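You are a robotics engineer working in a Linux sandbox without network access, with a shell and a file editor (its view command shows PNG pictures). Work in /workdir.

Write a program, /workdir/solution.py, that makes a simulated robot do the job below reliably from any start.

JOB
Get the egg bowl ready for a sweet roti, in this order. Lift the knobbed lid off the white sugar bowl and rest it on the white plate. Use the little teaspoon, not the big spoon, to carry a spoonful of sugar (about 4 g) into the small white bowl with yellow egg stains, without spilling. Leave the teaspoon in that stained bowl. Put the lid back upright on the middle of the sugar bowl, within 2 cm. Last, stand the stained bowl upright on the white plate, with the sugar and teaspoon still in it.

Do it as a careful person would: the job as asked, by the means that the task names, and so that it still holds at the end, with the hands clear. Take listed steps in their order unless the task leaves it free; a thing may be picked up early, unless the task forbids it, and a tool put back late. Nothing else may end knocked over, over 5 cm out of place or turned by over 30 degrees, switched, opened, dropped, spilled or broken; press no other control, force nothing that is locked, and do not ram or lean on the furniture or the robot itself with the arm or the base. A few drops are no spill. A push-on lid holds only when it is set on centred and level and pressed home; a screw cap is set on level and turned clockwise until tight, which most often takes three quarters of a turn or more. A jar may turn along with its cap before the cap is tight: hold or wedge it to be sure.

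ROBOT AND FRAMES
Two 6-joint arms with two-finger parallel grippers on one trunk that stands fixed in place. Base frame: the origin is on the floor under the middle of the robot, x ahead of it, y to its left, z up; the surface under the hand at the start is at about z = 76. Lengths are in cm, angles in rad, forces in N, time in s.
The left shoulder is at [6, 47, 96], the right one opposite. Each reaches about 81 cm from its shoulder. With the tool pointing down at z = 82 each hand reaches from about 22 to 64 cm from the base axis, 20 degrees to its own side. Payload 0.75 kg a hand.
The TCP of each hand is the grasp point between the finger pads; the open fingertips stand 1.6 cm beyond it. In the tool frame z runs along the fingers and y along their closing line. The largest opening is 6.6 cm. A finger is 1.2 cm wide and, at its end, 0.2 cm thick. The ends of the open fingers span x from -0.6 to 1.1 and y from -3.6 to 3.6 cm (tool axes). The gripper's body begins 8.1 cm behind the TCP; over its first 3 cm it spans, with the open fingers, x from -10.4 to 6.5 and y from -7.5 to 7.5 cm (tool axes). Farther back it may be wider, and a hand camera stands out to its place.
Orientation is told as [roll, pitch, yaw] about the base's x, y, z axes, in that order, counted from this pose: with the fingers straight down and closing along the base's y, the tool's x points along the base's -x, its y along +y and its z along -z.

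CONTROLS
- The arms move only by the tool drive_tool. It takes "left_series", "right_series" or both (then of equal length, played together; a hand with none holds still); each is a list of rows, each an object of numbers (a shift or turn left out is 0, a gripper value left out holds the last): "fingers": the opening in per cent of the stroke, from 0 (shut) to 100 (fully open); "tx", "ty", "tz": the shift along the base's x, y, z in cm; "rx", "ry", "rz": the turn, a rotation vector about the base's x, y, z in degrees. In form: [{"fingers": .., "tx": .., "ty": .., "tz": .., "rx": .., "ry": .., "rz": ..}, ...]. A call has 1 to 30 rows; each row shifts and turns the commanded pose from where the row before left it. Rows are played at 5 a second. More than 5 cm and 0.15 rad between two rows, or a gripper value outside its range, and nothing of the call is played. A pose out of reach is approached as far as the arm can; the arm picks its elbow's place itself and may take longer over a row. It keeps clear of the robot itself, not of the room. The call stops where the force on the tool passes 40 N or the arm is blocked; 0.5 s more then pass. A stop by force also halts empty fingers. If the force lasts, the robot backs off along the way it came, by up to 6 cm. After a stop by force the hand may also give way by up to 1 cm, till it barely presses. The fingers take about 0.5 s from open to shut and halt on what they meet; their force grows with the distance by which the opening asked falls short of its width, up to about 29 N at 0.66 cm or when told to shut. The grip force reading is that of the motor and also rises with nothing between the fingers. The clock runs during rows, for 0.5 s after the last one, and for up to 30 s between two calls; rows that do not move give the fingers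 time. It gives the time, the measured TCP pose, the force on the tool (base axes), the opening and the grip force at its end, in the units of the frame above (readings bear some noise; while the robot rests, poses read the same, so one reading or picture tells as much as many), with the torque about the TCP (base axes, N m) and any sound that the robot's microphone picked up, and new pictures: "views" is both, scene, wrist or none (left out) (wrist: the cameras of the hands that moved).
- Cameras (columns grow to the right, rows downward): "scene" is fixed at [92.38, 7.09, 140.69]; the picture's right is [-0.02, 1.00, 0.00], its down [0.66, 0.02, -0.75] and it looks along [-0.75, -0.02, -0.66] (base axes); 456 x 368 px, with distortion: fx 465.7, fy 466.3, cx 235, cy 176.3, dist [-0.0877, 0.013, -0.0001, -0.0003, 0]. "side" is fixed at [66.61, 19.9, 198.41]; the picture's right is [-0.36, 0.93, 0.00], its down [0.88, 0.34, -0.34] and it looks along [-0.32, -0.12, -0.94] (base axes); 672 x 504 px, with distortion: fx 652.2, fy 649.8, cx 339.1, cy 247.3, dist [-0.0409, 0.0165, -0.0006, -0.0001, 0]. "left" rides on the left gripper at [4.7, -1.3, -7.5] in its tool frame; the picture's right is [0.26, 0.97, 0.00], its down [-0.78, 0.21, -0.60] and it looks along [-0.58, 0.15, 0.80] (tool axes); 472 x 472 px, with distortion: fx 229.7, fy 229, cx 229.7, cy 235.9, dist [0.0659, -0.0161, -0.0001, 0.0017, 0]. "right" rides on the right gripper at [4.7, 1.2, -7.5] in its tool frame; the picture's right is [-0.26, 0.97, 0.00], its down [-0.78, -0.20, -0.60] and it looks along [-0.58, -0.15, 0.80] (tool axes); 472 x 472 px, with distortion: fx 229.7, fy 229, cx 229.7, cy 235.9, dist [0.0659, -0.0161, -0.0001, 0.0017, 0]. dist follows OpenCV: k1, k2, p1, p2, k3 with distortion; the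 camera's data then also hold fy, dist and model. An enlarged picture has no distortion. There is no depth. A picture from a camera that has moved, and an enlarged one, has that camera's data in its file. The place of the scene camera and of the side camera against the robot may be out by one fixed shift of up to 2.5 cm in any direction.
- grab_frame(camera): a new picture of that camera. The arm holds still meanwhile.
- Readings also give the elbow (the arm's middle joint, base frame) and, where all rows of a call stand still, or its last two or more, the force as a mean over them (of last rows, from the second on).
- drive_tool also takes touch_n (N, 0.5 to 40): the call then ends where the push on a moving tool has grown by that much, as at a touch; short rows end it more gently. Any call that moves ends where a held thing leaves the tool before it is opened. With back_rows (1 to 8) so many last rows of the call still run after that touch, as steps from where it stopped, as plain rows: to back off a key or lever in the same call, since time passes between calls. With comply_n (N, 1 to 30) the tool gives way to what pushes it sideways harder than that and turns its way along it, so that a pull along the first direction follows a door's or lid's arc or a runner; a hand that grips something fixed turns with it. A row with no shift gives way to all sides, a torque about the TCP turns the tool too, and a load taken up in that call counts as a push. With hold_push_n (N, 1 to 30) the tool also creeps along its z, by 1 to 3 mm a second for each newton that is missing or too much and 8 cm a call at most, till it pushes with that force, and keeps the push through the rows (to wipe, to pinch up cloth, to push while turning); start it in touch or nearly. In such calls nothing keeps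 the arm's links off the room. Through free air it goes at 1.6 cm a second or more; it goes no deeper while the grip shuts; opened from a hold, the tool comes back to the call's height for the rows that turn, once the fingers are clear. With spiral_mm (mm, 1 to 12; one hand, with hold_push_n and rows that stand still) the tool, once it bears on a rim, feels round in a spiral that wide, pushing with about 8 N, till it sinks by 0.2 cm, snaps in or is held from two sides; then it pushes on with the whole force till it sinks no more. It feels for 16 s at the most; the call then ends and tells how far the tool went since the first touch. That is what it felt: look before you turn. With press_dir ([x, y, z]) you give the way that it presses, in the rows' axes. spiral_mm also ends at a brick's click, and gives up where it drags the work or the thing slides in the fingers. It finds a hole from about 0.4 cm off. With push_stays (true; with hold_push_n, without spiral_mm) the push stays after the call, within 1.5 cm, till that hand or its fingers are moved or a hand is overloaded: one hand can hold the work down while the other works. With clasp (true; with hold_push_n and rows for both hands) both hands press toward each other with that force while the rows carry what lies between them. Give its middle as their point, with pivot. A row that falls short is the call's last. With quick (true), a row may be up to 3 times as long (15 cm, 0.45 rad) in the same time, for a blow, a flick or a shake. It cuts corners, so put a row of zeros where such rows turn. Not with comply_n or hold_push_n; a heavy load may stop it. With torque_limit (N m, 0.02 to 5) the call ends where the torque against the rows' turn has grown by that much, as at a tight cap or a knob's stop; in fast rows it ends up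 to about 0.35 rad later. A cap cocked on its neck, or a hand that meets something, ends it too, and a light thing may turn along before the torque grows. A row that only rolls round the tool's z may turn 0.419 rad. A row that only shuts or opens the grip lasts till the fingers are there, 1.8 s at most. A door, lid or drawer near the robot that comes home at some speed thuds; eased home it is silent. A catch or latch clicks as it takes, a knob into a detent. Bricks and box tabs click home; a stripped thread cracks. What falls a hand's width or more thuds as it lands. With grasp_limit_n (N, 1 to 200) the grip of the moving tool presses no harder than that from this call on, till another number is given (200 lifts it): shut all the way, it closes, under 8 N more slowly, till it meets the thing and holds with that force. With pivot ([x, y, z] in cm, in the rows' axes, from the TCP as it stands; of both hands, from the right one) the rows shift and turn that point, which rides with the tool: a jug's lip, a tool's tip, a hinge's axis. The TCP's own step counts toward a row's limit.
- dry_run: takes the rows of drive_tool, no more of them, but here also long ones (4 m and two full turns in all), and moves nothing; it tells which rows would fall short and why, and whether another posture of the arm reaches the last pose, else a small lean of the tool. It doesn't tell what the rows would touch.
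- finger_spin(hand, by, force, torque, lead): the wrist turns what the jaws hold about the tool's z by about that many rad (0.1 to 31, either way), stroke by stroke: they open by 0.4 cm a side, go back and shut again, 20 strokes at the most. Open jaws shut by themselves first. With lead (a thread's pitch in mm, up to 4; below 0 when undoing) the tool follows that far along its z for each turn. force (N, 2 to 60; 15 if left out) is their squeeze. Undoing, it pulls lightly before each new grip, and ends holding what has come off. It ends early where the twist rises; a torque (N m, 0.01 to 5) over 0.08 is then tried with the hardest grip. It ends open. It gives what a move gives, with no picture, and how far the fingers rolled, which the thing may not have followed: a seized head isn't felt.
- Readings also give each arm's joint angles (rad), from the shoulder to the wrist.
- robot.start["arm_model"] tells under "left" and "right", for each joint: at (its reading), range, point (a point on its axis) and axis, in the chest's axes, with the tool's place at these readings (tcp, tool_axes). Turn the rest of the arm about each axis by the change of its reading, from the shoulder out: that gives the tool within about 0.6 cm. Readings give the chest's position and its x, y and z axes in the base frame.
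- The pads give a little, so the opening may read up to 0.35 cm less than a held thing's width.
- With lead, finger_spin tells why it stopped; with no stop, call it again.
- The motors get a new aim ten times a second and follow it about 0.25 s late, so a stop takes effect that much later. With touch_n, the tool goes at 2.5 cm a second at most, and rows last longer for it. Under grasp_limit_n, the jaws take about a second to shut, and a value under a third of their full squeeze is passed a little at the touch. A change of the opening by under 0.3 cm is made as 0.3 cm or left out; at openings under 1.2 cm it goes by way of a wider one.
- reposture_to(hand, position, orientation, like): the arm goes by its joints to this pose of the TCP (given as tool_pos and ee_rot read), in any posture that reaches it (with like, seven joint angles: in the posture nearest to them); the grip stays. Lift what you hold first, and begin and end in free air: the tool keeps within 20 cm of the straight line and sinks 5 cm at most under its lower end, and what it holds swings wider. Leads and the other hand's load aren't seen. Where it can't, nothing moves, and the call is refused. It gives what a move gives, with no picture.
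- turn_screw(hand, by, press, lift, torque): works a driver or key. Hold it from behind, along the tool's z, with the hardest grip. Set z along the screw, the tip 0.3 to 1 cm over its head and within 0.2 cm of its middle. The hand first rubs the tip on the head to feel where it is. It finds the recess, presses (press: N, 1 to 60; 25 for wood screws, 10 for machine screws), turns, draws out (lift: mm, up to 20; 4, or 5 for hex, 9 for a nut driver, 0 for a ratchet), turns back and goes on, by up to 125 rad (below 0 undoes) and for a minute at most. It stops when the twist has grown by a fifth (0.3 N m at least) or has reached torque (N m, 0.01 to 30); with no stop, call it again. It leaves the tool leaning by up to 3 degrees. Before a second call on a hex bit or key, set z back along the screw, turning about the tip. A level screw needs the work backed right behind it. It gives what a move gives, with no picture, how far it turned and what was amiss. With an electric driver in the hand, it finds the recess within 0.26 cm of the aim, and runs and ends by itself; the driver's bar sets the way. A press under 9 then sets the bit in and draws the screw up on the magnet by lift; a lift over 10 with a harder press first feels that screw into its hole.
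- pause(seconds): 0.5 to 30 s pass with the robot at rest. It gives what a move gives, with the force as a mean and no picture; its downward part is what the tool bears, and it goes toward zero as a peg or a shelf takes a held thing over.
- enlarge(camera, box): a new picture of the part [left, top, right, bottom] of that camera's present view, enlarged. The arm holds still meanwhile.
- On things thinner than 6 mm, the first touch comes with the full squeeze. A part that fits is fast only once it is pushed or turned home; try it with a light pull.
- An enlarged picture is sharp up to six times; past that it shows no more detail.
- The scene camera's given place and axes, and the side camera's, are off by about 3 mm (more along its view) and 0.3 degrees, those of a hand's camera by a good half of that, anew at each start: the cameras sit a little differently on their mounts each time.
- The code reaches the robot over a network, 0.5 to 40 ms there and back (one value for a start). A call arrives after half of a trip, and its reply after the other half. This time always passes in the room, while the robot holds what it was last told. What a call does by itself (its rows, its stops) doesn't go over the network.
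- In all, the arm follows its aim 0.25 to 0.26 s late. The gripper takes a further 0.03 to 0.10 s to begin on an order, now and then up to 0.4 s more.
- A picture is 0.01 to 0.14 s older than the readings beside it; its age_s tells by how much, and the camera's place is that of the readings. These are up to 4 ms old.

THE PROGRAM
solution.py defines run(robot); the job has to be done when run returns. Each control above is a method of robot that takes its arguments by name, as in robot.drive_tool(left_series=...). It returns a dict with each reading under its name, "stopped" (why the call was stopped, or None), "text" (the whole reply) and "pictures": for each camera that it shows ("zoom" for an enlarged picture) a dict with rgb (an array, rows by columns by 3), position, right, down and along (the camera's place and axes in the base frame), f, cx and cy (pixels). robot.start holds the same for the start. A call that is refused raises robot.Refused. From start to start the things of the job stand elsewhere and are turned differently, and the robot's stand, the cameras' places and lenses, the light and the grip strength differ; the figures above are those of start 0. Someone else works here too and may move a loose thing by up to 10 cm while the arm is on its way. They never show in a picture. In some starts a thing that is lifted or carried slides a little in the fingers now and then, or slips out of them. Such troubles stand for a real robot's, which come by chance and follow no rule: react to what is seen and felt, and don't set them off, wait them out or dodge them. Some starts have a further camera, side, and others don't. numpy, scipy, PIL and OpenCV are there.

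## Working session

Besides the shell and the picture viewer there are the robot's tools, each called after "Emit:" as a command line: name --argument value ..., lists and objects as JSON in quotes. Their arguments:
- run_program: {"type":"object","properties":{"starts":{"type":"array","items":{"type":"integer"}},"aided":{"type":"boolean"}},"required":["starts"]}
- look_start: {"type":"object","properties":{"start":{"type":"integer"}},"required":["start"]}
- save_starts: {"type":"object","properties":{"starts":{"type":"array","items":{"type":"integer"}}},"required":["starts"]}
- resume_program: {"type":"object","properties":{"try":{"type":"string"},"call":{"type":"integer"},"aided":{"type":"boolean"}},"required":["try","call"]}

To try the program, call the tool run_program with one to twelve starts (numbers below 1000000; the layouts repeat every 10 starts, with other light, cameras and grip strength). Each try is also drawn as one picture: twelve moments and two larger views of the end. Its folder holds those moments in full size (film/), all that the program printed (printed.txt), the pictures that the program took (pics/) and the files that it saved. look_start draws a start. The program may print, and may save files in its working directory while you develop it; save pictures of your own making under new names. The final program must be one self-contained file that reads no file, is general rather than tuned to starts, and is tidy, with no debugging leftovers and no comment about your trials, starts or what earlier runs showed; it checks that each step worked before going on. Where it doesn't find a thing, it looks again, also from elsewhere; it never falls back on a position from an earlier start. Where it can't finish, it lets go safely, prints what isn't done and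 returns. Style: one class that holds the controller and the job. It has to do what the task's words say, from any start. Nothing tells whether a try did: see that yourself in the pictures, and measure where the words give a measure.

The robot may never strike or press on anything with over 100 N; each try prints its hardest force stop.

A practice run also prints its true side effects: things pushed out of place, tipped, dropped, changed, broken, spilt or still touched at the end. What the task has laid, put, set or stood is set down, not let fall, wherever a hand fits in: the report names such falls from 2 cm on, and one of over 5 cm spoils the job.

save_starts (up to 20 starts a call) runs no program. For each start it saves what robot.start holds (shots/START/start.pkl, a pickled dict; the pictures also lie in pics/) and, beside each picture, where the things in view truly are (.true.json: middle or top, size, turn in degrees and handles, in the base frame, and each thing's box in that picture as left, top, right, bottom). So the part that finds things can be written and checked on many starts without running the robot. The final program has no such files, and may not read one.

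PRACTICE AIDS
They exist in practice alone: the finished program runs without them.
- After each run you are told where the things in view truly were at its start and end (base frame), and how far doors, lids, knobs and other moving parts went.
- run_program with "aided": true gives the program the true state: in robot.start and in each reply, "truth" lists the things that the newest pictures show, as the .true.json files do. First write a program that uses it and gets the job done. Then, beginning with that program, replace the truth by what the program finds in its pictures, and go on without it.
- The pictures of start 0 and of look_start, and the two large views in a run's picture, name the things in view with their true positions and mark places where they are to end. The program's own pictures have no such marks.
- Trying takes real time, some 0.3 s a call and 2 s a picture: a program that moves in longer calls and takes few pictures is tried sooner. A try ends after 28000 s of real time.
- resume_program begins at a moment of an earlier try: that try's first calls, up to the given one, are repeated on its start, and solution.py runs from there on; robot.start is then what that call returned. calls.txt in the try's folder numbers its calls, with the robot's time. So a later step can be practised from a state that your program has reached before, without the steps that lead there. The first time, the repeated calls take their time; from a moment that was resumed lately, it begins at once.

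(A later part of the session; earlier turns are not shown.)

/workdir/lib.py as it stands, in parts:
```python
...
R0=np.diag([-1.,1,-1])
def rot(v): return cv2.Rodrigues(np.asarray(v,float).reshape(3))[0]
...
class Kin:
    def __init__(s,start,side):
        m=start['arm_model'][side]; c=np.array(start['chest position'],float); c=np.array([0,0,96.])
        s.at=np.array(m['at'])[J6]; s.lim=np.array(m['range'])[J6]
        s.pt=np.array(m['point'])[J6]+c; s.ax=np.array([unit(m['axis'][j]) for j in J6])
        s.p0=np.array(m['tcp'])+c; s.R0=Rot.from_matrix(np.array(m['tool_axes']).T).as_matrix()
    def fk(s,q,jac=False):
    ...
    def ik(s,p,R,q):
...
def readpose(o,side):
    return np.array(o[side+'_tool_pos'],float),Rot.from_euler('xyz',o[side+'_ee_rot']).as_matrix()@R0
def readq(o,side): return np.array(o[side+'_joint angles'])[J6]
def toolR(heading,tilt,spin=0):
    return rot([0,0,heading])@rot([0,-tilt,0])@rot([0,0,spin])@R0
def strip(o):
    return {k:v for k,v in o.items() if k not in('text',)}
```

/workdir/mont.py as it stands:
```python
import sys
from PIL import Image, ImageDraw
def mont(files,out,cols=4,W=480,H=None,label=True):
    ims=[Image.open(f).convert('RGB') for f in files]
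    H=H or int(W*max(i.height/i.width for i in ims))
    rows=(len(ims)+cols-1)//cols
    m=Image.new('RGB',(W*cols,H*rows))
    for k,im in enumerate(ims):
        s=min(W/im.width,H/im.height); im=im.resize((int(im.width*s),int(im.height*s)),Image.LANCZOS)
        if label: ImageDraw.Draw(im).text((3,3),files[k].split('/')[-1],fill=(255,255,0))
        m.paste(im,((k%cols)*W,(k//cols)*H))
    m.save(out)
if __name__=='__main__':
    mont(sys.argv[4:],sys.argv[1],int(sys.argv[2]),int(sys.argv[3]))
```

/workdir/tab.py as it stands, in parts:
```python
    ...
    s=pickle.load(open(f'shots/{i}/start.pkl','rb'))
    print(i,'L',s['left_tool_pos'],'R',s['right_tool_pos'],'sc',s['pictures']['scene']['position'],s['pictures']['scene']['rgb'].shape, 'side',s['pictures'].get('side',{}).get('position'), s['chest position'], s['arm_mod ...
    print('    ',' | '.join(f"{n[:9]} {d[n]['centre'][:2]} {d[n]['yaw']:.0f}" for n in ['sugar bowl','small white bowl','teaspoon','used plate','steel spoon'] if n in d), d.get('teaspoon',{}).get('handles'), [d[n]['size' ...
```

```bash
cd /workdir; cat runs/003_start6/printed.txt; ls runs/003_start6; cat > an1.py <<'E'
from lib import *
import sys
np.set_printoptions(precision=1,suppress=True,linewidth=200,floatmode='fixed')
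s,log=pickle.load(open(sys.argv[1]+'/log.pkl','rb'))
K={h:Kin(s,h) for h in('left','right')}
prev={h:K[h].at for h in K}
for h,q,n,o in log[int(sys.argv[2]):int(sys.argv[3])]:
    qm=readq(o,h); p,R=readpose(o,h); pf,Rf=K[h].fk(qm); pc,Rc=K[h].fk(q)
    print(h[0],'dq',1000*(q-prev[h]),'err',1000*(qm-q),'fkerr',10*(p-pf),'poserr',10*(p-pc),'F',np.array(o[h+'_wrist_force']))
    prev[h]=q
E
python3 an1.py runs/003_start6 0 50
```

```text
calls.txt
film
film.png
log.pkl
pics
printed.txt
solution.py
l dq [-701.0 -794.2  991.2    0.1 -210.7 -700.5] err [-10.9   6.8 -29.0  11.7  29.9 -12.9] fkerr [ 0.0 -0.1 -0.1] poserr [ 1.0 -0.6  7.2] F [ 9.3 -4.5  7.1]
r dq [ -387.8   -66.1   514.2    -0.2  -458.0 -1048.9] err [-5.2 16.9 -4.3 16.0 16.1 -4.4] fkerr [ 0.3 -0.3 -0.3] poserr [-1.9 -0.8 -5.8] F [12.5 10.7  1.6]
r dq [  63.4   81.2   66.4   -0.0 -496.7   -0.0] err [-10.6 -15.4  -0.7  28.0  23.8 -25.3] fkerr [ 0.3 -0.1  0.1] poserr [-1.8 -3.3  6.2] F [ 0.0 -0.9  4.7]
r dq [  44.7  -38.5  148.6   -0.0 -371.9    0.0] err [-10.3  20.1  -1.3  44.1  20.7 -44.4] fkerr [-0.2 -0.0  0.3] poserr [ -2.0  -3.7 -11.5] F [11.7 11.1 -2.1]
r dq [ 117.8  222.7 -483.2    0.9  870.5 1570.2] err [ -1.1 -21.6  24.9  -9.8  -8.8   3.4] fkerr [-0.2  0.3  0.1] poserr [-1.1 -4.7  3.2] F [ -9.6 -13.0  -2.6]
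r dq [  25.8  -84.0  232.3   -0.6 -410.9 1396.6] err [  7.1  29.5 -17.5 -28.2  41.1  19.9] fkerr [-0.3 -0.4 -0.6] poserr [ -2.1  -4.4 -11.3] F [12.0 14.1 -2.1]
r dq [ -84.9  273.4 -534.1   -0.1  784.3    0.2] err [ 10.0  -2.9   3.6 -17.1  13.8   9.7] fkerr [ 0.2 -0.1  0.1] poserr [-3.1 -1.7  1.4] F [-15.0 -16.1  -3.7]
r dq [  48.3 -259.9  483.1    0.2 -921.3   -0.2] err [  8.7  31.9 -15.5 -35.3  42.1  37.9] fkerr [-0.1 -0.7 -0.1] poserr [ -2.7  -4.5 -14.8] F [12.3 14.7 -2.3]
r dq [  -20.9   -18.5   -96.7     0.7   377.7 -1396.7] err [  8.6  18.4  15.2 -15.0  -3.6  15.7] fkerr [ 0.3 -0.2 -0.3] poserr [ -3.5  -2.3 -14.0] F [-0.7  0.8 -7.7]
r dq [    0.4     0.4    -0.6    -1.0     1.1 -1570.0] err [ -5.7  13.0  10.8  21.0   5.3 -11.3] fkerr [0.4 0.1 0.1] poserr [-3.3 -2.6 -9.8] F [ 1.4  1.3 -3.4]
r dq [113.9 144.0 -33.7   0.0 -23.0  -0.0] err [ -6.6 -13.9  16.5  21.0  12.3 -11.3] fkerr [ 0.3 -0.3  0.2] poserr [-3.8 -5.3  2.1] F [ -8.5 -13.7   0.5]
r dq [-215.6 -342.6  255.3   -2.6 -174.5    7.2] err [ -9.0  16.7   5.2  25.6  12.9 -20.5] fkerr [0.1 0.2 0.6] poserr [-2.6 -2.4 -9.8] F [11.1 11.5  1.1]
r dq [-12.0 -28.6  32.9 -57.8 -27.1  58.7] err [ -4.0  19.3  -4.7  27.3  19.0 -27.2] fkerr [ 0.2  0.0 -0.3] poserr [-3.0  0.3 -9.0] F [12.3 11.8  0.5]
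r dq [-23.8  -4.0 -13.3 103.2   7.0 -23.0] err [ -6.2  23.2   8.7  18.2   9.9 -14.2] fkerr [-0.1  0.1  0.6] poserr [ -3.0  -2.4 -13.8] F [ 2.6  3.6 -5.6]
r dq [-15.1   3.5 -59.9  -0.2  -1.4 -31.8] err [ -5.2  15.7   7.6  23.4  13.3 -19.4] fkerr [-0.0 -0.2  0.0] poserr [ -3.7  -1.6 -11.2] F [-1.7 -0.4 -8.2]
r dq [ 86.0  45.0  27.3 -51.5  -3.7  -6.0] err [-11.2 -17.3  -0.7  29.8  15.0 -16.3] fkerr [0.2 0.2 0.3] poserr [-1.4 -2.2  7.7] F [2.9 0.5 6.1]
r dq [-64.0  21.1  -4.8 -46.7  20.4 -37.8] err [ -6.2 -17.5   6.1  32.6   8.6 -24.5] fkerr [ 0.5 -0.1  0.5] poserr [-3.5 -0.8  5.8] F [-7.0 -5.0 -0.4]
r dq [-14.8 -34.4   4.4  35.7 -30.1  78.6] err [ -5.4  18.9  -0.2  19.9  19.7 -24.1] fkerr [-0.6 -0.0  0.5] poserr [-3.5 -1.8 -9.9] F [ 6.7  7.4 -2.2]
r dq [ 65.4 -45.5 -33.0  -4.1  15.4 -91.2] err [ -9.8  27.4   2.8  24.0  11.3 -16.9] fkerr [ 0.0 -0.1 -0.3] poserr [ -0.5  -1.9 -15.5] F [ 1.3  0.8 -8.2]
r dq [-78.6  27.1  43.5  16.7  27.9  72.3] err [ -6.2  -0.7  -2.7  23.3   9.4 -24.1] fkerr [ 0.2 -0.3 -0.2] poserr [-1.2 -0.3  0.5] F [6.9 4.9 1.5]
r dq [84.1 28.4 60.4 39.8 32.5 29.8] err [-12.4 -14.1  -0.0  19.5  -0.1 -17.9] fkerr [-0.0  0.6  0.2] poserr [ 1.8 -0.8  6.5] F [0.6 0.6 2.8]
r dq [ 29.4 -11.4 -38.8  11.1  13.7   3.9] err [ -7.8  -0.7  12.8  17.3   5.2 -19.8] fkerr [ 0.6 -0.2  0.1] poserr [-2.2 -3.9 -4.1] F [-6.2 -7.0 -4.7]
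r dq [-13.3   4.5  21.7   6.9 -73.2 -98.6] err [ -5.5  -5.2  -3.9  22.5  20.3 -19.2] fkerr [ 0.3 -0.5  0.1] poserr [-2.3 -1.5  2.8] F [3.8 5.4 3.6]
r dq [-68.0 -12.9 -19.3 -15.3  53.2  57.5] err [ -1.4   5.7   8.4  22.8  11.2 -16.6] fkerr [ 0.2 -0.5 -0.6] poserr [-5.2 -1.1 -6.5] F [-3.0 -2.9 -7.4]
r dq [ 83.6  51.7   3.1 -81.4   8.9  33.9] err [ -5.0 -20.0   5.3  25.2   4.3 -17.5] fkerr [ 0.3 -0.2 -0.3] poserr [-2.5 -0.4  6.6] F [-0.9 -1.3  3.5]
r dq [-114.1    8.2  -40.7   53.3  -13.2  -44.8] err [ -0.9 -12.2  11.0  16.9  10.5 -10.7] fkerr [ 0.2  0.2 -0.5] poserr [-5.2 -1.2  0.9] F [-9.8 -8.6 -0.9]
r dq [  -1.8 -105.8  -12.6  -10.8   19.9  -39.9] err [-3.1 23.6  4.6 26.7 12.5 -9.7] fkerr [ 0.1 -0.0 -0.4] poserr [ -3.9   0.6 -13.8] F [-0.7  0.9 -8.2]
r dq [ 94.8  75.4  79.8  27.9 -88.4   0.6] err [ -9.0 -14.8  -7.2  17.8  18.9 -13.3] fkerr [-0.3  0.0 -0.1] poserr [-0.3 -1.7  8.1] F [1.3 1.7 6.1]
r dq [ -21.1   21.5 -108.9  -47.1   -4.5    8.1] err [ -6.9 -19.2  16.7  31.9  13.4 -21.4] fkerr [-0.3  0.2 -0.3] poserr [-6.6 -3.7  1.8] F [-10.5  -8.4  -0.3]
r dq [ -63.5 -102.7   75.7  -14.4   59.8   27.5] err [ -7.4  17.5  -5.0  32.3   9.6 -28.0] fkerr [ 0.2 -0.1 -0.3] poserr [-1.1  1.3 -7.3] F [11.5  8.9 -0.3]
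r dq [-11.2  69.9  40.8 -13.5 -34.0 -51.3] err [ -7.2 -17.4  -5.9  26.7  20.6 -18.7] fkerr [ 0.0  0.1 -0.0] poserr [-2.2 -0.6  8.5] F [1.1 1.5 5.7]
r dq [  8.5 -62.3 -14.8  67.8  52.2   7.1] err [ -8.7  21.0   5.9  15.9   8.4 -20.8] fkerr [-0.2 -0.0  0.1] poserr [ -1.7  -2.9 -11.8] F [ 0.7  0.6 -8.4]
r dq [ 47.6 110.6   1.1 -61.9 -22.7  19.6] err [-10.3 -16.6   4.8  28.9  12.1 -23.4] fkerr [ 0.3 -0.0  0.4] poserr [-2.2 -2.3  5.7] F [-1.0 -1.7  4.0]
r dq [ -17.1 -116.6  -38.1   -2.1  -67.1    5.7] err [ -4.2  15.9  15.0  24.0  11.2 -18.1] fkerr [0.4 0.3 0.3] poserr [ -4.8  -2.1 -13.8] F [ 4.5  4.8 -3.3]
r dq [-37.3 110.9  36.7  25.6  -3.4 -14.5] err [ -6.8 -16.0   0.3  26.4  10.5 -19.6] fkerr [ 0.2 -0.6  0.0] poserr [-1.6 -1.1  6.7] F [0.2 0.9 5.8]
r dq [ 34.4 -37.7 -36.7  51.8  74.4  72.2] err [-11.2  15.8  13.0  18.6   4.2 -21.8] fkerr [-0.2 -0.2 -0.5] poserr [ -2.1  -4.8 -12.3] F [ 0.8  0.4 -8.3]
r dq [ 18.0 -14.8 -38.2  26.8   1.5 -58.1] err [ -8.2  25.6   2.1  19.8  11.7 -14.7] fkerr [ 0.0 -0.6 -0.0] poserr [ -1.2  -2.6 -13.4] F [ 2.4 -0.4 -7.9]
r dq [ -8.0  17.5   8.6 -70.2 -37.5   7.0] err [ -4.3   6.1  -6.4  29.9  14.2 -19.7] fkerr [-0.1 -0.1 -0.8] poserr [-2.5  1.3 -2.4] F [4.9 4.4 1.5]
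r dq [ -9.1 -25.4   7.9  20.2   4.8  24.6] err [ -0.1  23.5  -7.4  20.8  13.3 -21.3] fkerr [ 0.4 -0.5 -0.4] poserr [-1.9  1.9 -9.8] F [13.2 11.3  1.6]
r dq [ 22.5  19.5  15.7   8.4   1.6 -17.1] err [-10.6   4.0  -9.0  22.4  13.7 -18.3] fkerr [-0.5  0.1  0.2] poserr [ 0.4 -0.9  0.7] F [4.5 4.4 2.2]
r dq [-16.9   4.1   9.8   5.9   7.1   5.8] err [ -3.7  -0.1  -2.8  20.5   6.6 -22.0] fkerr [ 0.1 -0.2  0.5] poserr [-1.2  0.7  1.3] F [4.2 4.4 3.0]
r dq [ -3.5 -11.6  13.4 -25.7  -7.1 -10.9] err [ -6.2  11.4  -6.3  28.1  14.7 -18.1] fkerr [-0.4  0.5  0.4] poserr [-2.3  1.1 -3.6] F [8.6 9.0 1.0]
r dq [  9.2   5.7 -27.5   2.5  12.6  18.7] err [ -4.4   5.7   7.2  18.6  11.1 -15.9] fkerr [ 0.1 -0.3  0.4] poserr [-3.6 -2.4 -5.5] F [-5.3 -5.6 -5.8]
r dq [ -7.4 -32.6 -15.2 -23.3 -18.7   5.7] err [ -1.9  24.3   0.5  22.9  22.8 -20.5] fkerr [ 0.4 -0.3  0.2] poserr [ -4.3  -0.9 -13.2] F [ 1.2  1.8 -5.4]
r dq [  8.9  29.3  10.4  22.8  29.8 -22.5] err [ -9.8  -7.0  -4.9  21.1   7.0 -15.1] fkerr [-0.3  0.4 -0.2] poserr [ 0.5 -0.5  4.4] F [4.3 3.1 2.8]
r dq [  4.2   7.4  15.8 -10.9  -2.8  29.6] err [ -8.0 -14.4  -3.7  29.0  16.8 -23.6] fkerr [ 0.3 -0.2 -0.4] poserr [-1.9 -0.9  6.5] F [2.6 1.6 5.8]
r dq [ -0.4  -3.9 -25.2  -2.1 -25.0 -17.0] err [ -6.6  -8.6  11.5  25.1  17.9 -13.6] fkerr [ 0.0 -0.0  0.8] poserr [-5.4 -3.8 -0.6] F [-7.0 -7.8 -2.7]
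r dq [  9.2 -33.5  17.1 -11.3  37.8  10.4] err [-10.9  22.9  -4.6  28.3   7.1 -21.0] fkerr [-0.6 -0.0 -0.1] poserr [-0.2 -0.2 -9.6] F [11.3  8.6 -1.9]
r dq [ -9.1   0.9  -9.5  48.6  -4.4 -15.4] err [ -4.7  20.0   1.9  21.7  17.5 -15.6] fkerr [-0.1 -0.2 -0.5] poserr [ -3.5  -1.5 -11.6] F [-1.4  0.5 -6.3]
r dq [-11.5  44.7   5.6 -33.0 -40.1  -2.6] err [ -5.2 -12.7  -3.7  33.7  15.6 -22.1] fkerr [ 0.1 -0.1 -0.2] poserr [-3.3  0.7  6.0] F [0.7 0.4 6.2]
```

```bash
cd /workdir; python3 mont.py pics/a.png 5 380 $(ls runs/003_start6/pics/*.png | tail -n +5)
```

```text
(no output)
```

View /workdir/pics/a.png

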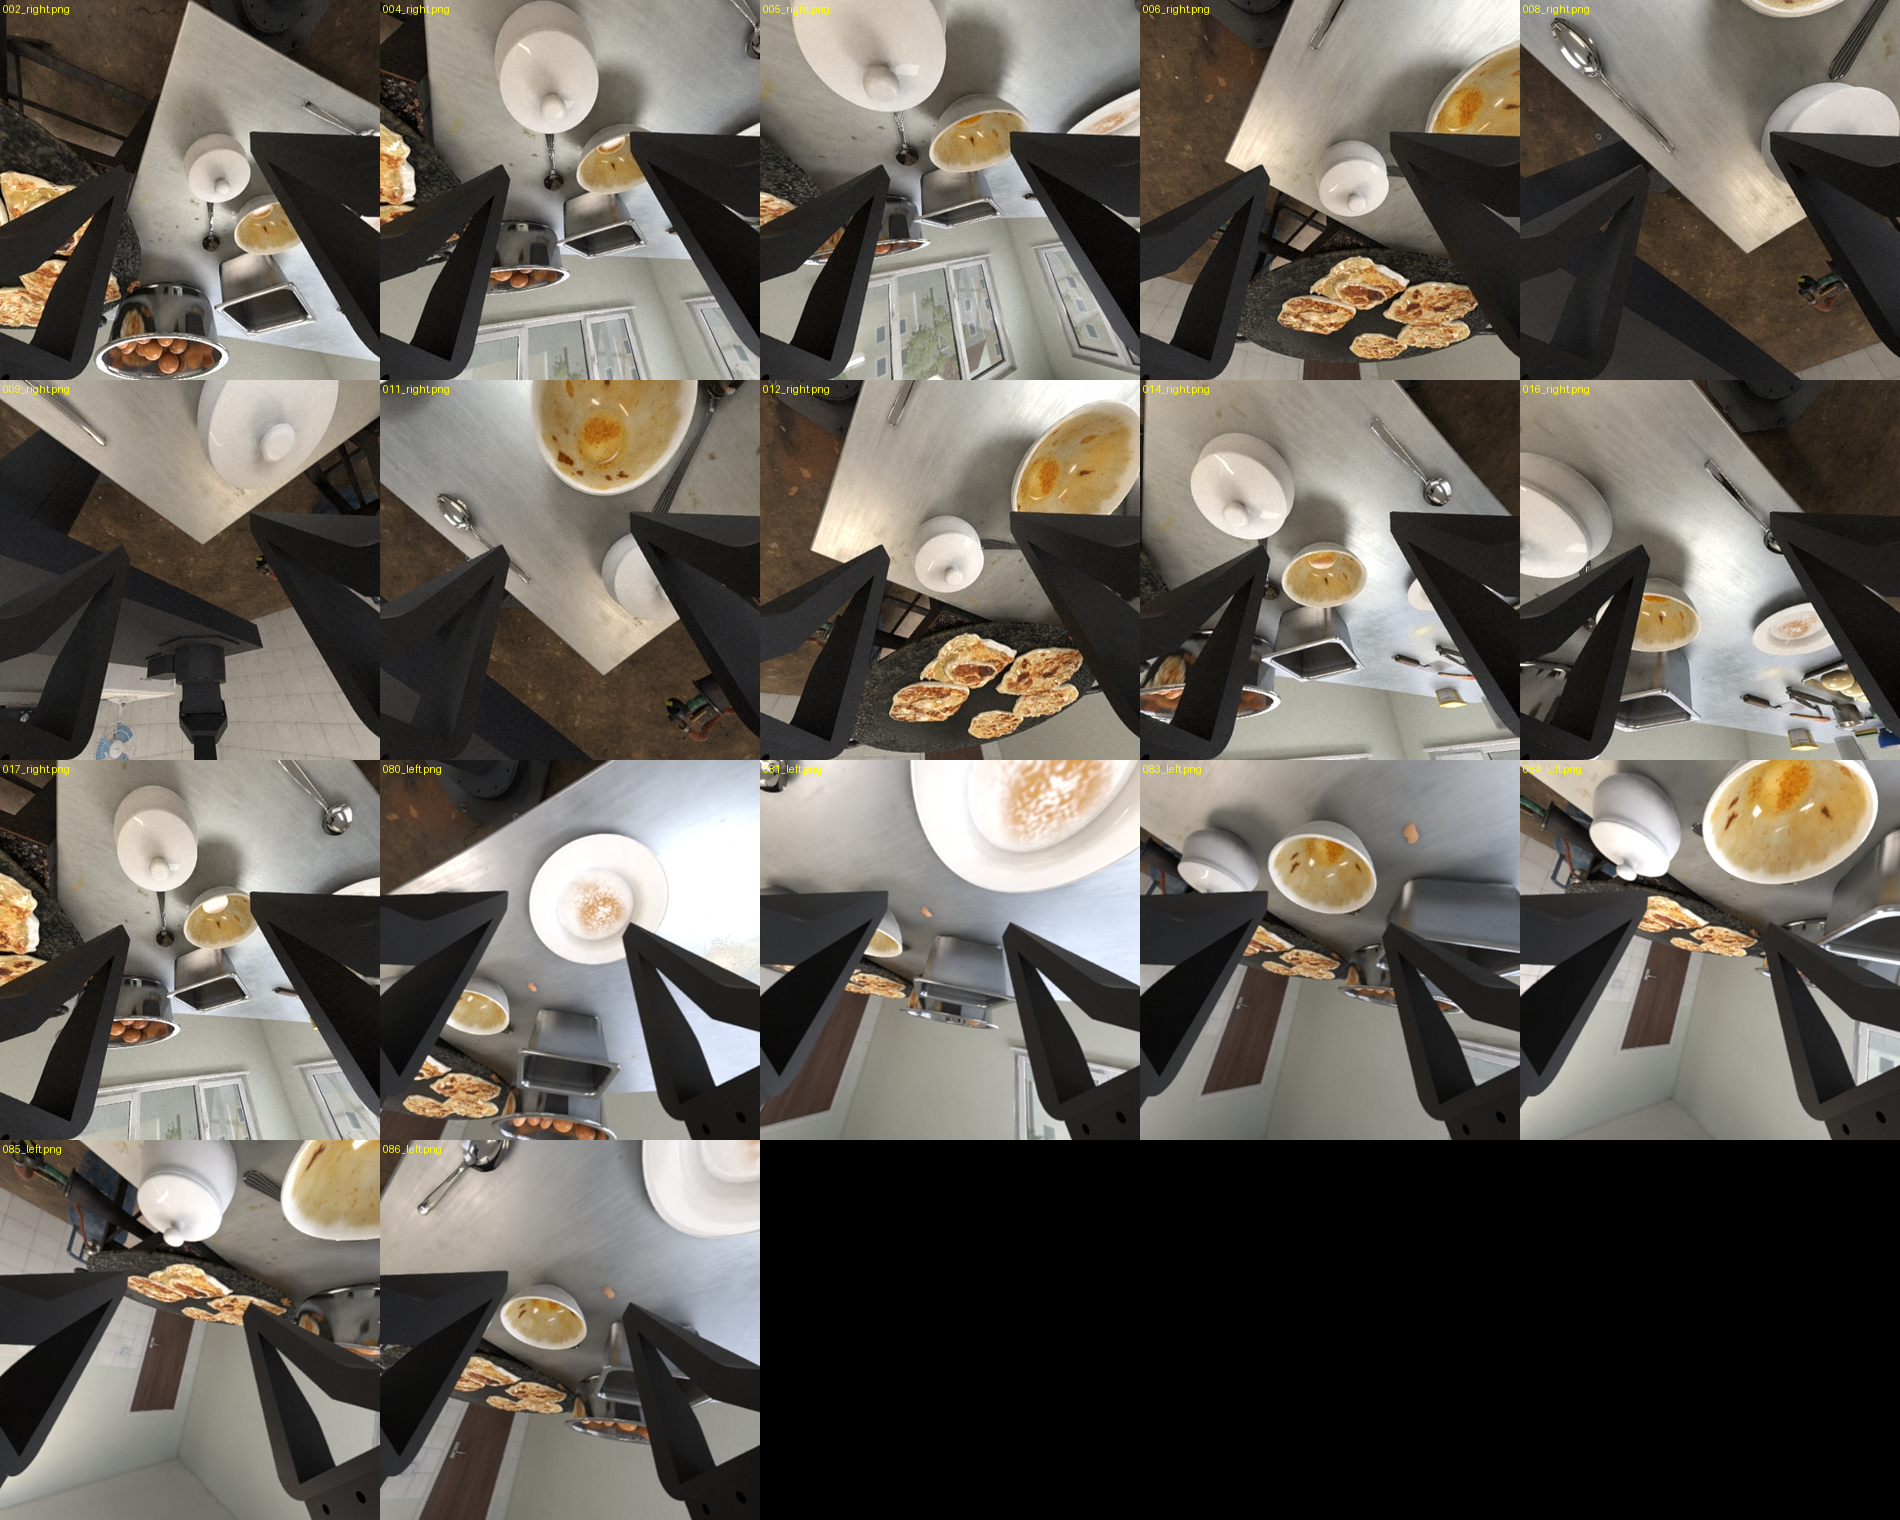

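```bash
cd /workdir; cat > an2.py <<'E'
from lib import *
import sys
from scipy.optimize import least_squares
np.set_printoptions(precision=1,suppress=True,linewidth=200,floatmode='fixed')
for run in sys.argv[1:]:
  s,log=pickle.load(open(run+'/log.pkl','rb'))
  for h in ('right','left'):
    k=Kin(s,h); L=[l for l in log if l[0]==h]
    QM=np.array([readq(l[3],h) for l in L])
    def cmds(x):
        out=[]
        for l in L:
            p,R=k.fk(l[1]); out.append(k.ik(p+x[:3],R@rot(x[3:6]),l[1])[0])
        return np.array(out)
    DM=np.diff(np.vstack([k.at,QM]),axis=0); mv=np.abs(DM)>.006
    def res(x):
        e=QM-cmds(x)+np.sign(DM)*x[6:12]
        return (e*mv).ravel()*1000
    r=least_squares(res,np.zeros(12),diff_step=None,x_scale=[.1]*3+[.01]*9,jac=lambda x:np.array([(res(x+d)-res(x-d))/(2*d.max()) for d in np.diag([.05]*3+[.002]*9)]).T)
    x=r.x; print(run,h,'dp mm',x[:3]*10,'dr',x[3:6]*1000,'startrot',s[h+'_ee_rot'],'band',x[6:]*1000,'rms',np.sqrt((r.fun.reshape(-1,6)**2).sum(0)/mv.sum(0)))
    E=(QM-cmds(x))*1000
    for j in range(6):
        up=E[DM[:,j]>.006,j]; dn=E[DM[:,j]<-.006,j]
        print('   j',j,'up %.1f+-%.1f dn %.1f+-%.1f'%(up.mean(),up.std(),dn.mean(),dn.std()),end='')
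    print()
E
python3 an2.py runs/003_start6 runs/003_start0 runs/003_start13
```

```text
runs/003_start6 right dp mm [-0.8  0.5  4.3] dr [-17.0  -3.5   1.1] startrot [-0.009, 0.005, 0.002] band [ 2.0 17.2  6.5  2.4  3.9  2.7] rms [ 2.1 11.2  7.8  3.6  8.3  3.5]
   j 0 up -2.8+-2.0 dn 1.3+-2.0   j 1 up -7.8+-3.2 dn 26.5+-8.0   j 2 up -0.4+-4.8 dn 12.7+-4.8   j 3 up -2.9+-2.7 dn 1.9+-4.3   j 4 up 2.0+-4.8 dn 9.9+-6.6   j 5 up -2.7+-3.5 dn 2.7+-3.5
runs/003_start6 left dp mm [-2.0  1.4 -1.2] dr [19.4 10.5 -1.3] startrot [0.012, 0.007, 0.0] band [ 3.5 18.8  9.9  2.9  4.7  1.9] rms [2.6 6.6 8.3 4.2 5.6 5.4]
   j 0 up -2.7+-1.6 dn 4.3+-3.2   j 1 up -14.0+-3.0 dn 24.2+-5.2   j 2 up -7.4+-10.0 dn 12.2+-5.5   j 3 up -4.3+-4.7 dn 1.0+-2.0   j 4 up -3.2+-3.6 dn 6.0+-6.6   j 5 up -1.9+-4.0 dn 1.9+-6.4
runs/003_start0 right dp mm [1.2 2.0 5.9] dr [-17.2  -7.7   2.1] startrot [-0.011, 0.009, 0.002] band [ 2.5 19.2  7.3  2.5  3.2  2.6] rms [ 2.8 11.6  9.1  3.6  8.3  4.3]
   j 0 up -3.0+-2.7 dn 2.0+-2.8   j 1 up -8.6+-4.6 dn 29.0+-6.2   j 2 up -0.6+-4.7 dn 15.8+-5.4   j 3 up -3.5+-2.9 dn 1.2+-3.9   j 4 up 2.9+-4.8 dn 9.4+-6.4   j 5 up -2.6+-3.9 dn 2.6+-4.6
runs/003_start0 left dp mm [-1.5  1.6 -1.3] dr [17.5  7.0 -1.1] startrot [0.01, 0.007, -0.002] band [ 3.1 19.6  7.9  2.2  4.4  2.1] rms [3.1 6.7 8.5 4.9 6.3 5.7]
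   j 0 up -2.2+-2.9 dn 4.3+-3.1   j 1 up -14.9+-5.2 dn 25.5+-2.2   j 2 up -6.0+-11.0 dn 9.5+-5.3   j 3 up -3.4+-4.7 dn 0.8+-4.7   j 4 up -2.5+-3.6 dn 5.7+-7.3   j 5 up -2.1+-4.6 dn 2.1+-6.8
runs/003_start13 right dp mm [0.0 0.5 3.7] dr [-14.6  -6.5   3.1] startrot [-0.009, 0.007, 0.0] band [ 3.4 20.9  7.3  3.0  5.7  2.6] rms [ 2.1 12.1  8.1  3.8  8.1  4.2]
   j 0 up -3.3+-2.4 dn 3.6+-1.7   j 1 up -8.8+-3.0 dn 30.7+-6.4   j 2 up -1.3+-5.1 dn 15.0+-3.3   j 3 up -3.2+-3.6 dn 2.8+-4.0   j 4 up 0.9+-2.6 dn 11.5+-6.8   j 5 up -2.6+-3.9 dn 2.6+-4.5
runs/003_start13 left dp mm [-1.9  2.0 -0.6] dr [19.1 10.4 -1.4] startrot [0.01, 0.003, 0.0] band [ 2.9 18.9  7.2  1.5  4.7 -0.1] rms [2.8 7.4 6.7 5.2 4.6 5.0]
   j 0 up -2.1+-2.1 dn 4.1+-3.3   j 1 up -13.8+-3.8 dn 26.2+-4.6   j 2 up -5.1+-7.8 dn 9.3+-4.6   j 3 up -3.6+-6.0 dn -0.7+-2.8   j 4 up -2.3+-3.7 dn 6.0+-4.6   j 5 up 0.1+-4.4 dn -0.1+-5.5
```

```bash
cd /workdir; cat > vis.py <<'E'
import numpy as np, cv2, json
from lib import rot, logr, unit
from scipy.ndimage import map_coordinates
from scipy.interpolate import PchipInterpolator
class Cam:
    def __init__(s,p):
        s.pos=np.array(p['position'],float); M=np.array([p['right'],p['down'],p['along']],float)
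        u,_,v=np.linalg.svd(M); s.R=u@v
        s.f=np.array([p['f'],p.get('fy',p['f'])]); s.c=np.array([p['cx'],p['cy']]); s.d=np.array(p.get('dist',np.zeros(5)),float)
        s.rgb=p['rgb']; s.h,s.w=s.rgb.shape[:2]
    def proj(s,X):
        v=(np.asarray(X)-s.pos)@s.R.T; z=np.maximum(v[...,2],.3); x=v[...,0]/z; y=v[...,1]/z
        r=np.minimum(x*x+y*y,2.6); k=1+r*(s.d[0]+r*s.d[1])
        xd=x*k+2*s.d[2]*x*y+s.d[3]*(r+2*x*x); yd=y*k+2*s.d[3]*x*y+s.d[2]*(r+2*y*y)
        return np.stack([xd,yd],-1)*s.f+s.c
    def ray(s,px):
        K=np.array([[s.f[0],0,s.c[0]],[0,s.f[1],s.c[1]],[0,0,1]])
        n=cv2.undistortPoints(np.asarray(px,float).reshape(-1,1,2),K,s.d).reshape(-1,2)
        return np.c_[n,np.ones(len(n))]@s.R
    def hit(s,px,z):
        r=s.ray(px); return s.pos+r*((z-s.pos[2])/r[:,2])[:,None]
def load(f):
    p=json.load(open(f.replace('.png','.json'))); p['rgb']=cv2.imread(f)[...,::-1].copy(); return Cam(p)
def smooth(pts,n=2):
    p=np.array(pts,float)
    for _ in range(n):
        q=np.empty((2*len(p)-2,2)); q[0::2]=.75*p[:-1]+.25*p[1:]; q[1::2]=.25*p[:-1]+.75*p[1:]
        p=np.vstack([p[:1],q,p[-1:]])
    return p
class Rev:
    def __init__(s,*profiles):
        s.prof=[smooth(p) for p in profiles]
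        s.solid=np.zeros((300,300),np.uint8)
        for p in s.prof: cv2.fillPoly(s.solid,[np.round((p*25+[0,10])*16).astype(np.int32)],1,shift=4)
        s.solid=cv2.erode(s.solid,np.ones((3,3),np.uint8))
    def contour(s,eye,n=72):
        ph=np.arctan2(eye[1],eye[0])+np.linspace(0,2*np.pi,n+1); rho=np.hypot(*eye[:2]); P=[];N=[]
        for p in s.prof:
            t=np.gradient(p,axis=0); nr=np.c_[t[:,1],-t[:,0]]; nr/=np.linalg.norm(nr,axis=1)[:,None]
            A=np.c_[p,nr]
            g=nr[:,:1]*(rho*np.cos(ph-ph[0])-p[:,:1])+nr[:,1:]*(eye[2]-p[:,1:])
            i,j=np.nonzero(g[:-1,:-1]*g[1:,:-1]<0); w=(g[i,j]/(g[i,j]-g[i+1,j]))[:,None]
            a1=A[i]*(1-w)+A[i+1]*w; f1=ph[j]
            i,j=np.nonzero(g[:,:-1]*g[:,1:]<0); w=g[i,j]/(g[i,j]-g[i,j+1])
            a=np.vstack([a1,A[i]]); f=np.r_[f1,ph[j]+w*(ph[1]-ph[0])]
            P.append(np.c_[a[:,0]*np.cos(f),a[:,0]*np.sin(f),a[:,1]]); N.append(np.c_[a[:,2]*np.cos(f),a[:,2]*np.sin(f),a[:,3]])
        P=np.vstack(P);N=np.vstack(N)
        d=eye-P; d/=np.linalg.norm(d,axis=1)[:,None]
        Y=P[:,None]+d[:,None]*(np.linspace(.3,3.6,40)**2)[:,None]
        r=np.minimum(np.round(np.hypot(Y[...,0],Y[...,1])*25),299).astype(int); z=np.clip(np.round(Y[...,2]*25+10),0,299).astype(int)
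        ok=~s.solid[z,r].any(1)
        P,N=P[ok],N[ok]
        _,k=np.unique(np.round(P/.25),axis=0,return_index=True)
        return P[k],N[k]
def draw(cam,items,scale=1):
    im=cv2.resize(cam.rgb[...,::-1],None,fx=scale,fy=scale,interpolation=cv2.INTER_CUBIC)
    for X,col in items:
        for u in cam.proj(X):
            if np.abs(u).max()<5000: cv2.circle(im,tuple(np.round(((u+.5)*scale-.5)*16).astype(int)),14,col,-1,cv2.LINE_AA,4)
    return im
def edges(cam,X,N,rng,sig=1.0,img=None):
    u=cam.proj(X); n=cam.proj(X+.02*N)-u; n/=np.linalg.norm(n,axis=1)[:,None]+1e-9
    t=np.arange(-rng-1,rng+1.01,.5); tang=n[:,::-1]*[1,-1]
    im=cv2.GaussianBlur(cam.rgb.astype(np.float32),(0,0),sig) if img is None else img
    S=0
    for a in(-2,0,2):
        q=(u[:,None]+n[:,None]*t[:,None]+a*tang[:,None]).astype(np.float32)
        S=S+cv2.remap(im,q[...,0],q[...,1],cv2.INTER_LINEAR,borderMode=cv2.BORDER_REPLICATE)/3
    G=np.linalg.norm(S[:,2:]-S[:,:-2],axis=2); t=t[1:-1]
    pk=np.zeros_like(G); pk[:,1:-1]=(G[:,1:-1]>=G[:,2:])&(G[:,1:-1]>G[:,:-2])
    sc=pk*np.sqrt(G)*np.exp(-.5*(t/rng)**2); k=np.clip(sc.argmax(1),1,len(t)-2); i=np.arange(len(k))
    a,b,c=G[i,k-1],G[i,k],G[i,k+1]; off=t[k]+.5*np.clip(.5*(a-c)/(a-2*b+c-1e-9),-1,1)
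    ok=(u[:,0]>3)&(u[:,1]>3)&(u[:,0]<cam.w-4)&(u[:,1]<cam.h-4)&(sc.max(1)>0)&(S.max(2).min(1)>55)
    return u+n*off[:,None],n,np.clip(b/6,0,1)*ok
E
cat > models.py <<'E'
from vis import *
POT=[(0,0),(2.5,0),(2.6,.3),(3.5,.9),(4.3,2.0),(4.5,3.2),(4.3,4.5),(3.7,5.6),(3.6,6.0),(3.8,6.3),(3.75,6.5),(3.45,6.5),(3.3,6.0),(3.4,5.5),(4.0,4.4),(4.2,3.2),(3.9,2),(3,1),(2,.6),(0,.6)]
LID=[(0,6.3),(2.9,6.3),(3.0,5.8),(3.2,5.8),(3.2,6.5),(3.85,6.5),(3.92,6.65),(3.8,6.85),(2.5,7.35),(1.0,7.7),(.5,7.85),(.5,8.1),(.85,8.4),(.92,8.8),(.7,9.25),(.3,9.4),(0,9.4)]
BOWL=[(0,0),(2.6,0),(2.7,.4),(3.7,1.2),(4.8,2.7),(5.6,4.5),(6.0,5.9),(5.97,6.1),(5.7,6.1),(5.6,5.8),(5.2,4.4),(4.4,2.7),(3.3,1.4),(2.3,.9),(0,.9)]
PLATE=[(0,0),(4.6,0),(4.8,.2),(6,1.1),(8.2,1.7),(8.45,1.85),(8.35,2.0),(8,1.97),(6,1.5),(5.4,1.1),(4.7,.5),(4,.45),(0,.45)]
M={'pot':Rev(POT,LID),'bowl':Rev(BOWL),'plate':Rev(PLATE)}
NAME={'pot':'sugar bowl','bowl':'small white bowl','plate':'used plate'}
def truthpos(T): 
    T={t['name']:t for t in T}; return {k:np.r_[T[n]['centre'][:2],76.] for k,n in NAME.items() if n in T}
E
cat > solution.py <<'E'
import sys; sys.path.insert(0,'/workdir')
from lib import *
from models import *
def run(robot):
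    s=robot.start; P=truthpos(s['truth']); T={t['name']:t for t in s['truth']}
    P['spoon']=np.array(T['teaspoon']['centre'])-[0,0,.7]
    for cam in ('scene','side'):
        c=Cam(s['pictures'][cam])
        for n,r,z in (('pot',6.5,5),('bowl',7.5,3),('spoon',7.5,.7),('plate',9.5,1)):
            X=P[n]+[0,0,z]; u,v=c.proj(X); h=r*c.f[0]/((X-c.pos)@c.R[2])
            try: robot.enlarge(camera=cam,box=[int(max(0,u-h)),int(max(0,v-h)),int(u+h),int(v+h)])
            except robot.Refused as e: print(e)
    K=Kin(s,'right')
    def eul(R): return [float(a) for a in Rot.from_matrix(R@R0).as_euler('xyz')]
    for p,hd,t in (([35,-25,98],.6,.3),([35,-25,94],.6,.3),([35,-25,98],.6,.3)):
        R=toolR(hd,t); q,e=K.ik(np.array(p,float),R,K.at)
        o=robot.reposture_to(hand='right',position=p,orientation=eul(R),like=[float(a) for a in np.insert(q,2,0)])
        print(o['t'],o['stopped'],o['right_tool_pos'],(readq(o,'right')-q)*1000)
        for dz in(2,-2,-2,2):
            o=robot.drive_tool(right_series=[{'tz':dz/2}]*2); p=np.add(p,[0,0,dz]); q,e=K.ik(p,R,q)
            print('   ',o['t'],o['right_tool_pos'],((readq(o,'right')-q)*1000).round())
    print(o['text'])
    pickle.dump(strip(s),open('s.pkl','wb'))
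E
```

```text
(no output)
```

Emit:
run_program --starts '[3,5,19]' --aided true

```text
start 3: the program ran to its end; ended at 14 s after 23 calls; force stops 0; side effects: none; picture: runs/004_start3/film.png
truly, at the start (base frame, cm): sugar bowl lid middle [43.0, -15.0, 83.6], turned 90.0 degrees; used plate middle [41.7, 22.0, 77.0], turned 166.0 degrees; teaspoon middle [32.7, -1.9, 76.7], turned -124.0 degrees; sugar bowl middle [43.0, -15.0, 79.2], turned 90.0 degrees; small white bowl middle [49.0, -1.9, 79.1], turned 90.0 degrees; steel spoon middle [55.4, -8.8, 76.7], turned 27.0 degrees; eggshell chip middle [52.0, 6.6, 76.2], turned 90.0 degrees; big-blistered roti middle [62.3, -33.2, 80.4]; square steel pan middle [66.0, 7.4, 81.0], turned 56.0 degrees; dough ball middle [39.5, 49.1, 78.1]
truly, at the end (base frame, cm): sugar bowl lid middle [43.0, -15.0, 83.6], turned 90.0 degrees; used plate middle [41.7, 22.0, 77.0], turned 166.0 degrees; teaspoon middle [32.7, -1.9, 76.7], turned -124.0 degrees; sugar bowl middle [43.0, -15.0, 79.2], turned 90.0 degrees; small white bowl middle [49.0, -1.9, 79.1], turned 90.0 degrees; big-blistered roti middle [62.3, -33.2, 80.4]; steel spoon middle [55.4, -8.8, 76.7], turned 27.0 degrees; eggshell chip middle [52.0, 6.6, 76.2], turned 90.0 degrees; gas knob middle [29.3, -49.3, 66.0], turned to 0.0 degrees (shut 0.0, open 150.0); dark-freckled roti middle [61.7, -49.7, 80.3]; square steel pan middle [66.0, 7.4, 81.0], turned 56.0 degrees; dough ball middle [39.5, 49.1, 78.1]
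truly, parts that move: gas knob turns from 0 (shut) to 150 (open) degrees: 0 at the start, 0 to 0 on the way, 0 at the end
1.6 None [34.9, -24.88, 96.88] [ 1.70556294 33.17274273 -3.80976963  7.07224476  7.64845152 -1.2766425 ]
    2.5 [34.74, -25.04, 98.41] [ 2. 31. 14.  6. -3.  0.]
    3.5 [34.92, -25.02, 97.61] [-0. 10. -2.  2.  8.  1.]
    4.4 [34.89, -25.05, 96.14] [-0. -2. -4.  1. 12.  1.]
    5.3 [34.64, -25.26, 96.67] [-0. 23. 15.  0.  1.  3.]
6.2 None [34.93, -25.06, 94.14] [-0.29120955 -2.77002207 -3.81362935  0.63369019 10.55701733  0.70018199]
    7.1 [34.66, -25.26, 94.53] [-0. 27. 14. -1. -2.  3.]
    8.0 [34.88, -25.07, 94.07] [-0. -2. -2.  1. 11.  1.]
    9.0 [34.95, -25.02, 92.11] [-0. -3. -2.  1.  9. -1.]
    9.9 [34.61, -25.28, 92.45] [-0. 32. 14. -0. -1.  4.]
10.8 None [34.76, -25.21, 96.4] [-0.29443706 31.17274273 13.19023037 -2.92775524 -3.35154848  4.7233575 ]
    11.7 [34.8, -25.2, 98.42] [-0. 29. 14. -3. -2.  4.]
    12.6 [34.91, -25.08, 97.63] [-0.  9. -1. -2.  8.  3.]
    13.5 [34.89, -25.1, 96.11] [-0. -2. -2. -1. 11. -1.]
    14.5 [34.79, -25.18, 96.78] [-0. 23. 13. -2. -3.  3.]
t: 14.5
left_tool_pos: [31.72, 15.91, 104.24]
left_ee_rot: [0.012, 0.004, -0.002]
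left_wrist_force: [-0.2, -0.5, -0.1]
left_wrist_torque: [-0.02, 0.07, -0.04]
left_gripper_width: 6.6
left_gripper_force: 0.2
left_joint angles: [0.881, 0.159, 0.0, 1.429, -0.003, 1.567, 0.88]
left_elbow: [12.7, 38.79, 124.7]
right_tool_pos: [34.79, -25.18, 96.78]
right_ee_rot: [-0.004, -0.269, 0.601]
right_wrist_force: [-2.3, -2.1, -8.1]
right_wrist_torque: [0.18, -0.31, 0.0]
right_gripper_width: 6.6
right_gripper_force: 0.1
right_joint angles: [0.658, -0.106, 0.0, 2.033, -0.023, 0.949, 0.07]
right_elbow: [8.11, -45.31, 126.5]
right joints allow a turn about the tool's z of: [2.967, -3.142]
chest position: [0.01, 0.0, 96.01]
chest axes: [[1.0, 0.0, 0.0], [0.0, 1.0, 0.0], [0.0, 0.0, 1.0]]

start 5: the program ran to its end; ended at 15 s after 23 calls; force stops 0; side effects: none; picture: runs/004_start5/film.png
truly, at the start (base frame, cm): sugar bowl lid middle [43.0, -10.0, 83.6], turned 90.0 degrees; used plate middle [39.5, 32.4, 77.0], turned -36.0 degrees; teaspoon middle [33.3, 8.3, 76.7], turned 85.0 degrees; sugar bowl middle [43.0, -10.0, 79.2], turned 90.0 degrees; small white bowl middle [49.0, 3.1, 79.1], turned 90.0 degrees; steel spoon middle [55.4, -3.8, 76.7], turned 27.0 degrees; eggshell chip middle [52.0, 11.6, 76.2], turned 90.0 degrees; big-blistered roti middle [62.3, -28.2, 80.4]; square steel pan middle [66.0, 12.4, 81.0], turned 56.0 degrees
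truly, at the end (base frame, cm): sugar bowl lid middle [43.0, -10.0, 83.6], turned 90.0 degrees; used plate middle [39.5, 32.4, 77.0], turned -36.0 degrees; teaspoon middle [33.3, 8.3, 76.7], turned 85.0 degrees; sugar bowl middle [43.0, -10.0, 79.2], turned 90.0 degrees; small white bowl middle [49.0, 3.1, 79.1], turned 90.0 degrees; big-blistered roti middle [62.3, -28.2, 80.4]; dark-freckled roti middle [61.7, -44.7, 80.3]; steel spoon middle [55.4, -3.8, 76.7], turned 27.0 degrees; eggshell chip middle [52.0, 11.6, 76.2], turned 90.0 degrees
truly, parts that move: gas knob turns from 0 (shut) to 150 (open) degrees: 0 at the start, 0 to 0 on the way, 0 at the end
2.0 None [34.97, -24.86, 96.95] [ 2.44577836 31.29408463 -4.15945258  0.11095056  3.76572922  4.72692697]
    3.0 [34.73, -25.2, 98.39] [-1. 28. 17.  1. -5. -1.]
    3.9 [34.99, -25.01, 97.69] [-1.  9. -1.  2.  4. -2.]
    4.9 [34.96, -25.02, 96.05] [-1. -0. -3.  1.  5. -4.]
    5.8 [34.69, -25.22, 96.59] [-1. 23. 17.  2. -6. -2.]
6.7 None [34.97, -25.0, 94.12] [-0.56202765 -1.63924382 -4.18019602  2.67320117  6.70055177 -6.30766598]
    7.7 [34.64, -25.26, 94.45] [-1. 29. 16.  1. -5. -4.]
    8.6 [35.01, -24.98, 94.08] [-1.  0. -4.  3.  7. -6.]
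    9.6 [34.98, -24.99, 92.13] [-1. -1. -3.  4.  7. -6.]
    10.5 [34.54, -25.35, 92.43] [-1. 28. 19.  3. -5. -3.]
11.4 None [34.71, -25.25, 96.38] [-0.55422164 28.29408463 18.84054742  0.11095056 -6.23427078  0.72692697]
    12.4 [34.76, -25.24, 98.35] [-1. 28. 19. -1. -5. -1.]
    13.3 [35.01, -25.01, 97.76] [-1.  9. -2.  0.  6. -2.]
    14.2 [34.97, -25.03, 96.07] [-1. -0. -3.  1.  7. -3.]
    15.2 [34.65, -25.3, 96.49] [-1. 24. 20.  2. -4. -2.]
t: 15.2
left_tool_pos: [29.64, 19.5, 113.11]
left_ee_rot: [0.005, 0.006, -0.002]
left_wrist_force: [-0.6, -0.7, -0.5]
left_wrist_torque: [0.01, -0.03, 0.03]
left_gripper_width: 6.61
left_gripper_force: 0.1
left_joint angles: [0.86, 0.047, 0.0, 1.276, 0.0, 1.827, 0.859]
left_elbow: [10.8, 41.4, 125.7]
right_tool_pos: [34.65, -25.3, 96.49]
right_ee_rot: [-0.002, -0.26, 0.6]
right_wrist_force: [-1.2, -0.8, -9.9]
right_wrist_torque: [0.16, -0.21, 0.01]
right_gripper_width: 6.61
right_gripper_force: 0.1
right_joint angles: [0.658, -0.105, 0.0, 2.04, -0.019, 0.948, 0.065]
right_elbow: [8.2, -45.29, 126.5]
right joints allow a turn about the tool's z of: [2.967, -3.142]
chest position: [0.01, -0.01, 96.02]
chest axes: [[1.0, 0.0, 0.0], [0.0, 1.0, 0.0], [0.0, 0.0, 1.0]]

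start 19: the program ran to its end; ended at 14 s after 23 calls; force stops 0; side effects: none; picture: runs/004_start19/film.png
truly, at the start (base frame, cm): sugar bowl lid middle [43.0, -15.0, 83.6], turned 90.0 degrees; used plate middle [36.8, 21.5, 77.0], turned -95.0 degrees; teaspoon middle [33.6, -1.9, 76.7], turned 121.0 degrees; sugar bowl middle [43.0, -15.0, 79.2], turned 90.0 degrees; small white bowl middle [49.0, -1.9, 79.1], turned 90.0 degrees; eggshell chip middle [52.0, 6.6, 76.2], turned 90.0 degrees; steel spoon middle [55.4, -8.8, 76.7], turned 27.0 degrees
truly, at the end (base frame, cm): sugar bowl lid middle [43.0, -15.0, 83.6], turned 90.0 degrees; used plate middle [36.8, 21.5, 77.0], turned -95.0 degrees; teaspoon middle [33.6, -1.9, 76.7], turned 121.0 degrees; sugar bowl middle [43.0, -15.0, 79.2], turned 90.0 degrees; small white bowl middle [49.0, -1.9, 79.1], turned 90.0 degrees; big-blistered roti middle [62.3, -33.2, 80.4]; steel spoon middle [55.4, -8.8, 76.7], turned 27.0 degrees; gas knob middle [29.3, -49.3, 66.0], turned to 0.0 degrees (shut 0.0, open 150.0); dark-freckled roti middle [61.7, -49.7, 80.3]; eggshell chip middle [52.0, 6.6, 76.2], turned 90.0 degrees
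truly, parts that move: gas knob turns from 0 (shut) to 150 (open) degrees: 0 at the start, 0 to 0 on the way, 0 at the end
1.7 None [34.86, -24.83, 97.03] [ 6.55568182 30.62652049 -5.97996651 -1.81457921 10.22325144  9.61524615]
    2.6 [34.71, -25.13, 98.39] [ 3. 30. 15. -3. -2.  7.]
    3.5 [34.91, -24.95, 97.67] [ 3. 11. -2. -2.  7.  6.]
    4.5 [34.87, -24.96, 95.88] [ 3.  3. -0. -2.  4.  4.]
    5.4 [34.67, -25.14, 96.56] [ 3. 27. 15. -3. -4.  6.]
6.2 None [34.89, -24.93, 94.0] [ 2.54546945  2.78441444 -4.03574522 -0.24987527 10.10157015  1.57630233]
    7.2 [34.6, -25.23, 94.45] [ 3. 29. 15. -2. -1.  4.]
    8.1 [34.94, -24.99, 93.92] [ 2.  5. -4. -0.  6.  2.]
    9.0 [34.94, -25.03, 92.0] [ 2.  1. -2. -2.  9.  3.]
    9.9 [34.57, -25.35, 92.48] [ 2. 31. 14. -4. -1.  4.]
10.8 None [34.73, -25.28, 96.45] [ 1.55568182 30.62652049 15.02003349 -4.81457921 -1.77674856  7.61524615]
    11.7 [34.83, -25.23, 98.45] [ 2. 30. 13. -6. -0.  7.]
    12.6 [35.04, -25.02, 97.78] [ 2. 11. -8. -5.  9.  6.]
    13.5 [34.96, -25.03, 96.08] [ 2.  1. -6. -4. 11.  4.]
    14.4 [34.77, -25.24, 96.7] [ 2. 25. 12. -5.  0.  6.]
t: 14.4
left_tool_pos: [31.72, 15.84, 108.91]
left_ee_rot: [0.011, 0.007, 0.0]
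left_wrist_force: [0.5, -0.4, 0.5]
left_wrist_torque: [-0.02, 0.09, -0.02]
left_gripper_width: 6.6
left_gripper_force: 0.0
left_joint angles: [0.881, 0.171, 0.0, 1.255, 0.0, 1.728, 0.88]
left_elbow: [13.01, 38.49, 124.6]
right_tool_pos: [34.77, -25.24, 96.7]
right_ee_rot: [-0.005, -0.264, 0.597]
right_wrist_force: [-2.2, -2.5, -8.7]
right_wrist_torque: [0.14, -0.23, 0.0]
right_gripper_width: 6.6
right_gripper_force: 0.1
right_joint angles: [0.66, -0.105, 0.0, 2.032, -0.026, 0.953, 0.073]
right_elbow: [8.21, -45.3, 126.49]
right joints allow a turn about the tool's z of: [2.967, -3.142]
chest position: [0.02, -0.01, 96.01]
chest axes: [[1.0, 0.0, 0.0], [0.0, 1.0, 0.0], [0.0, 0.0, 1.0]]
```

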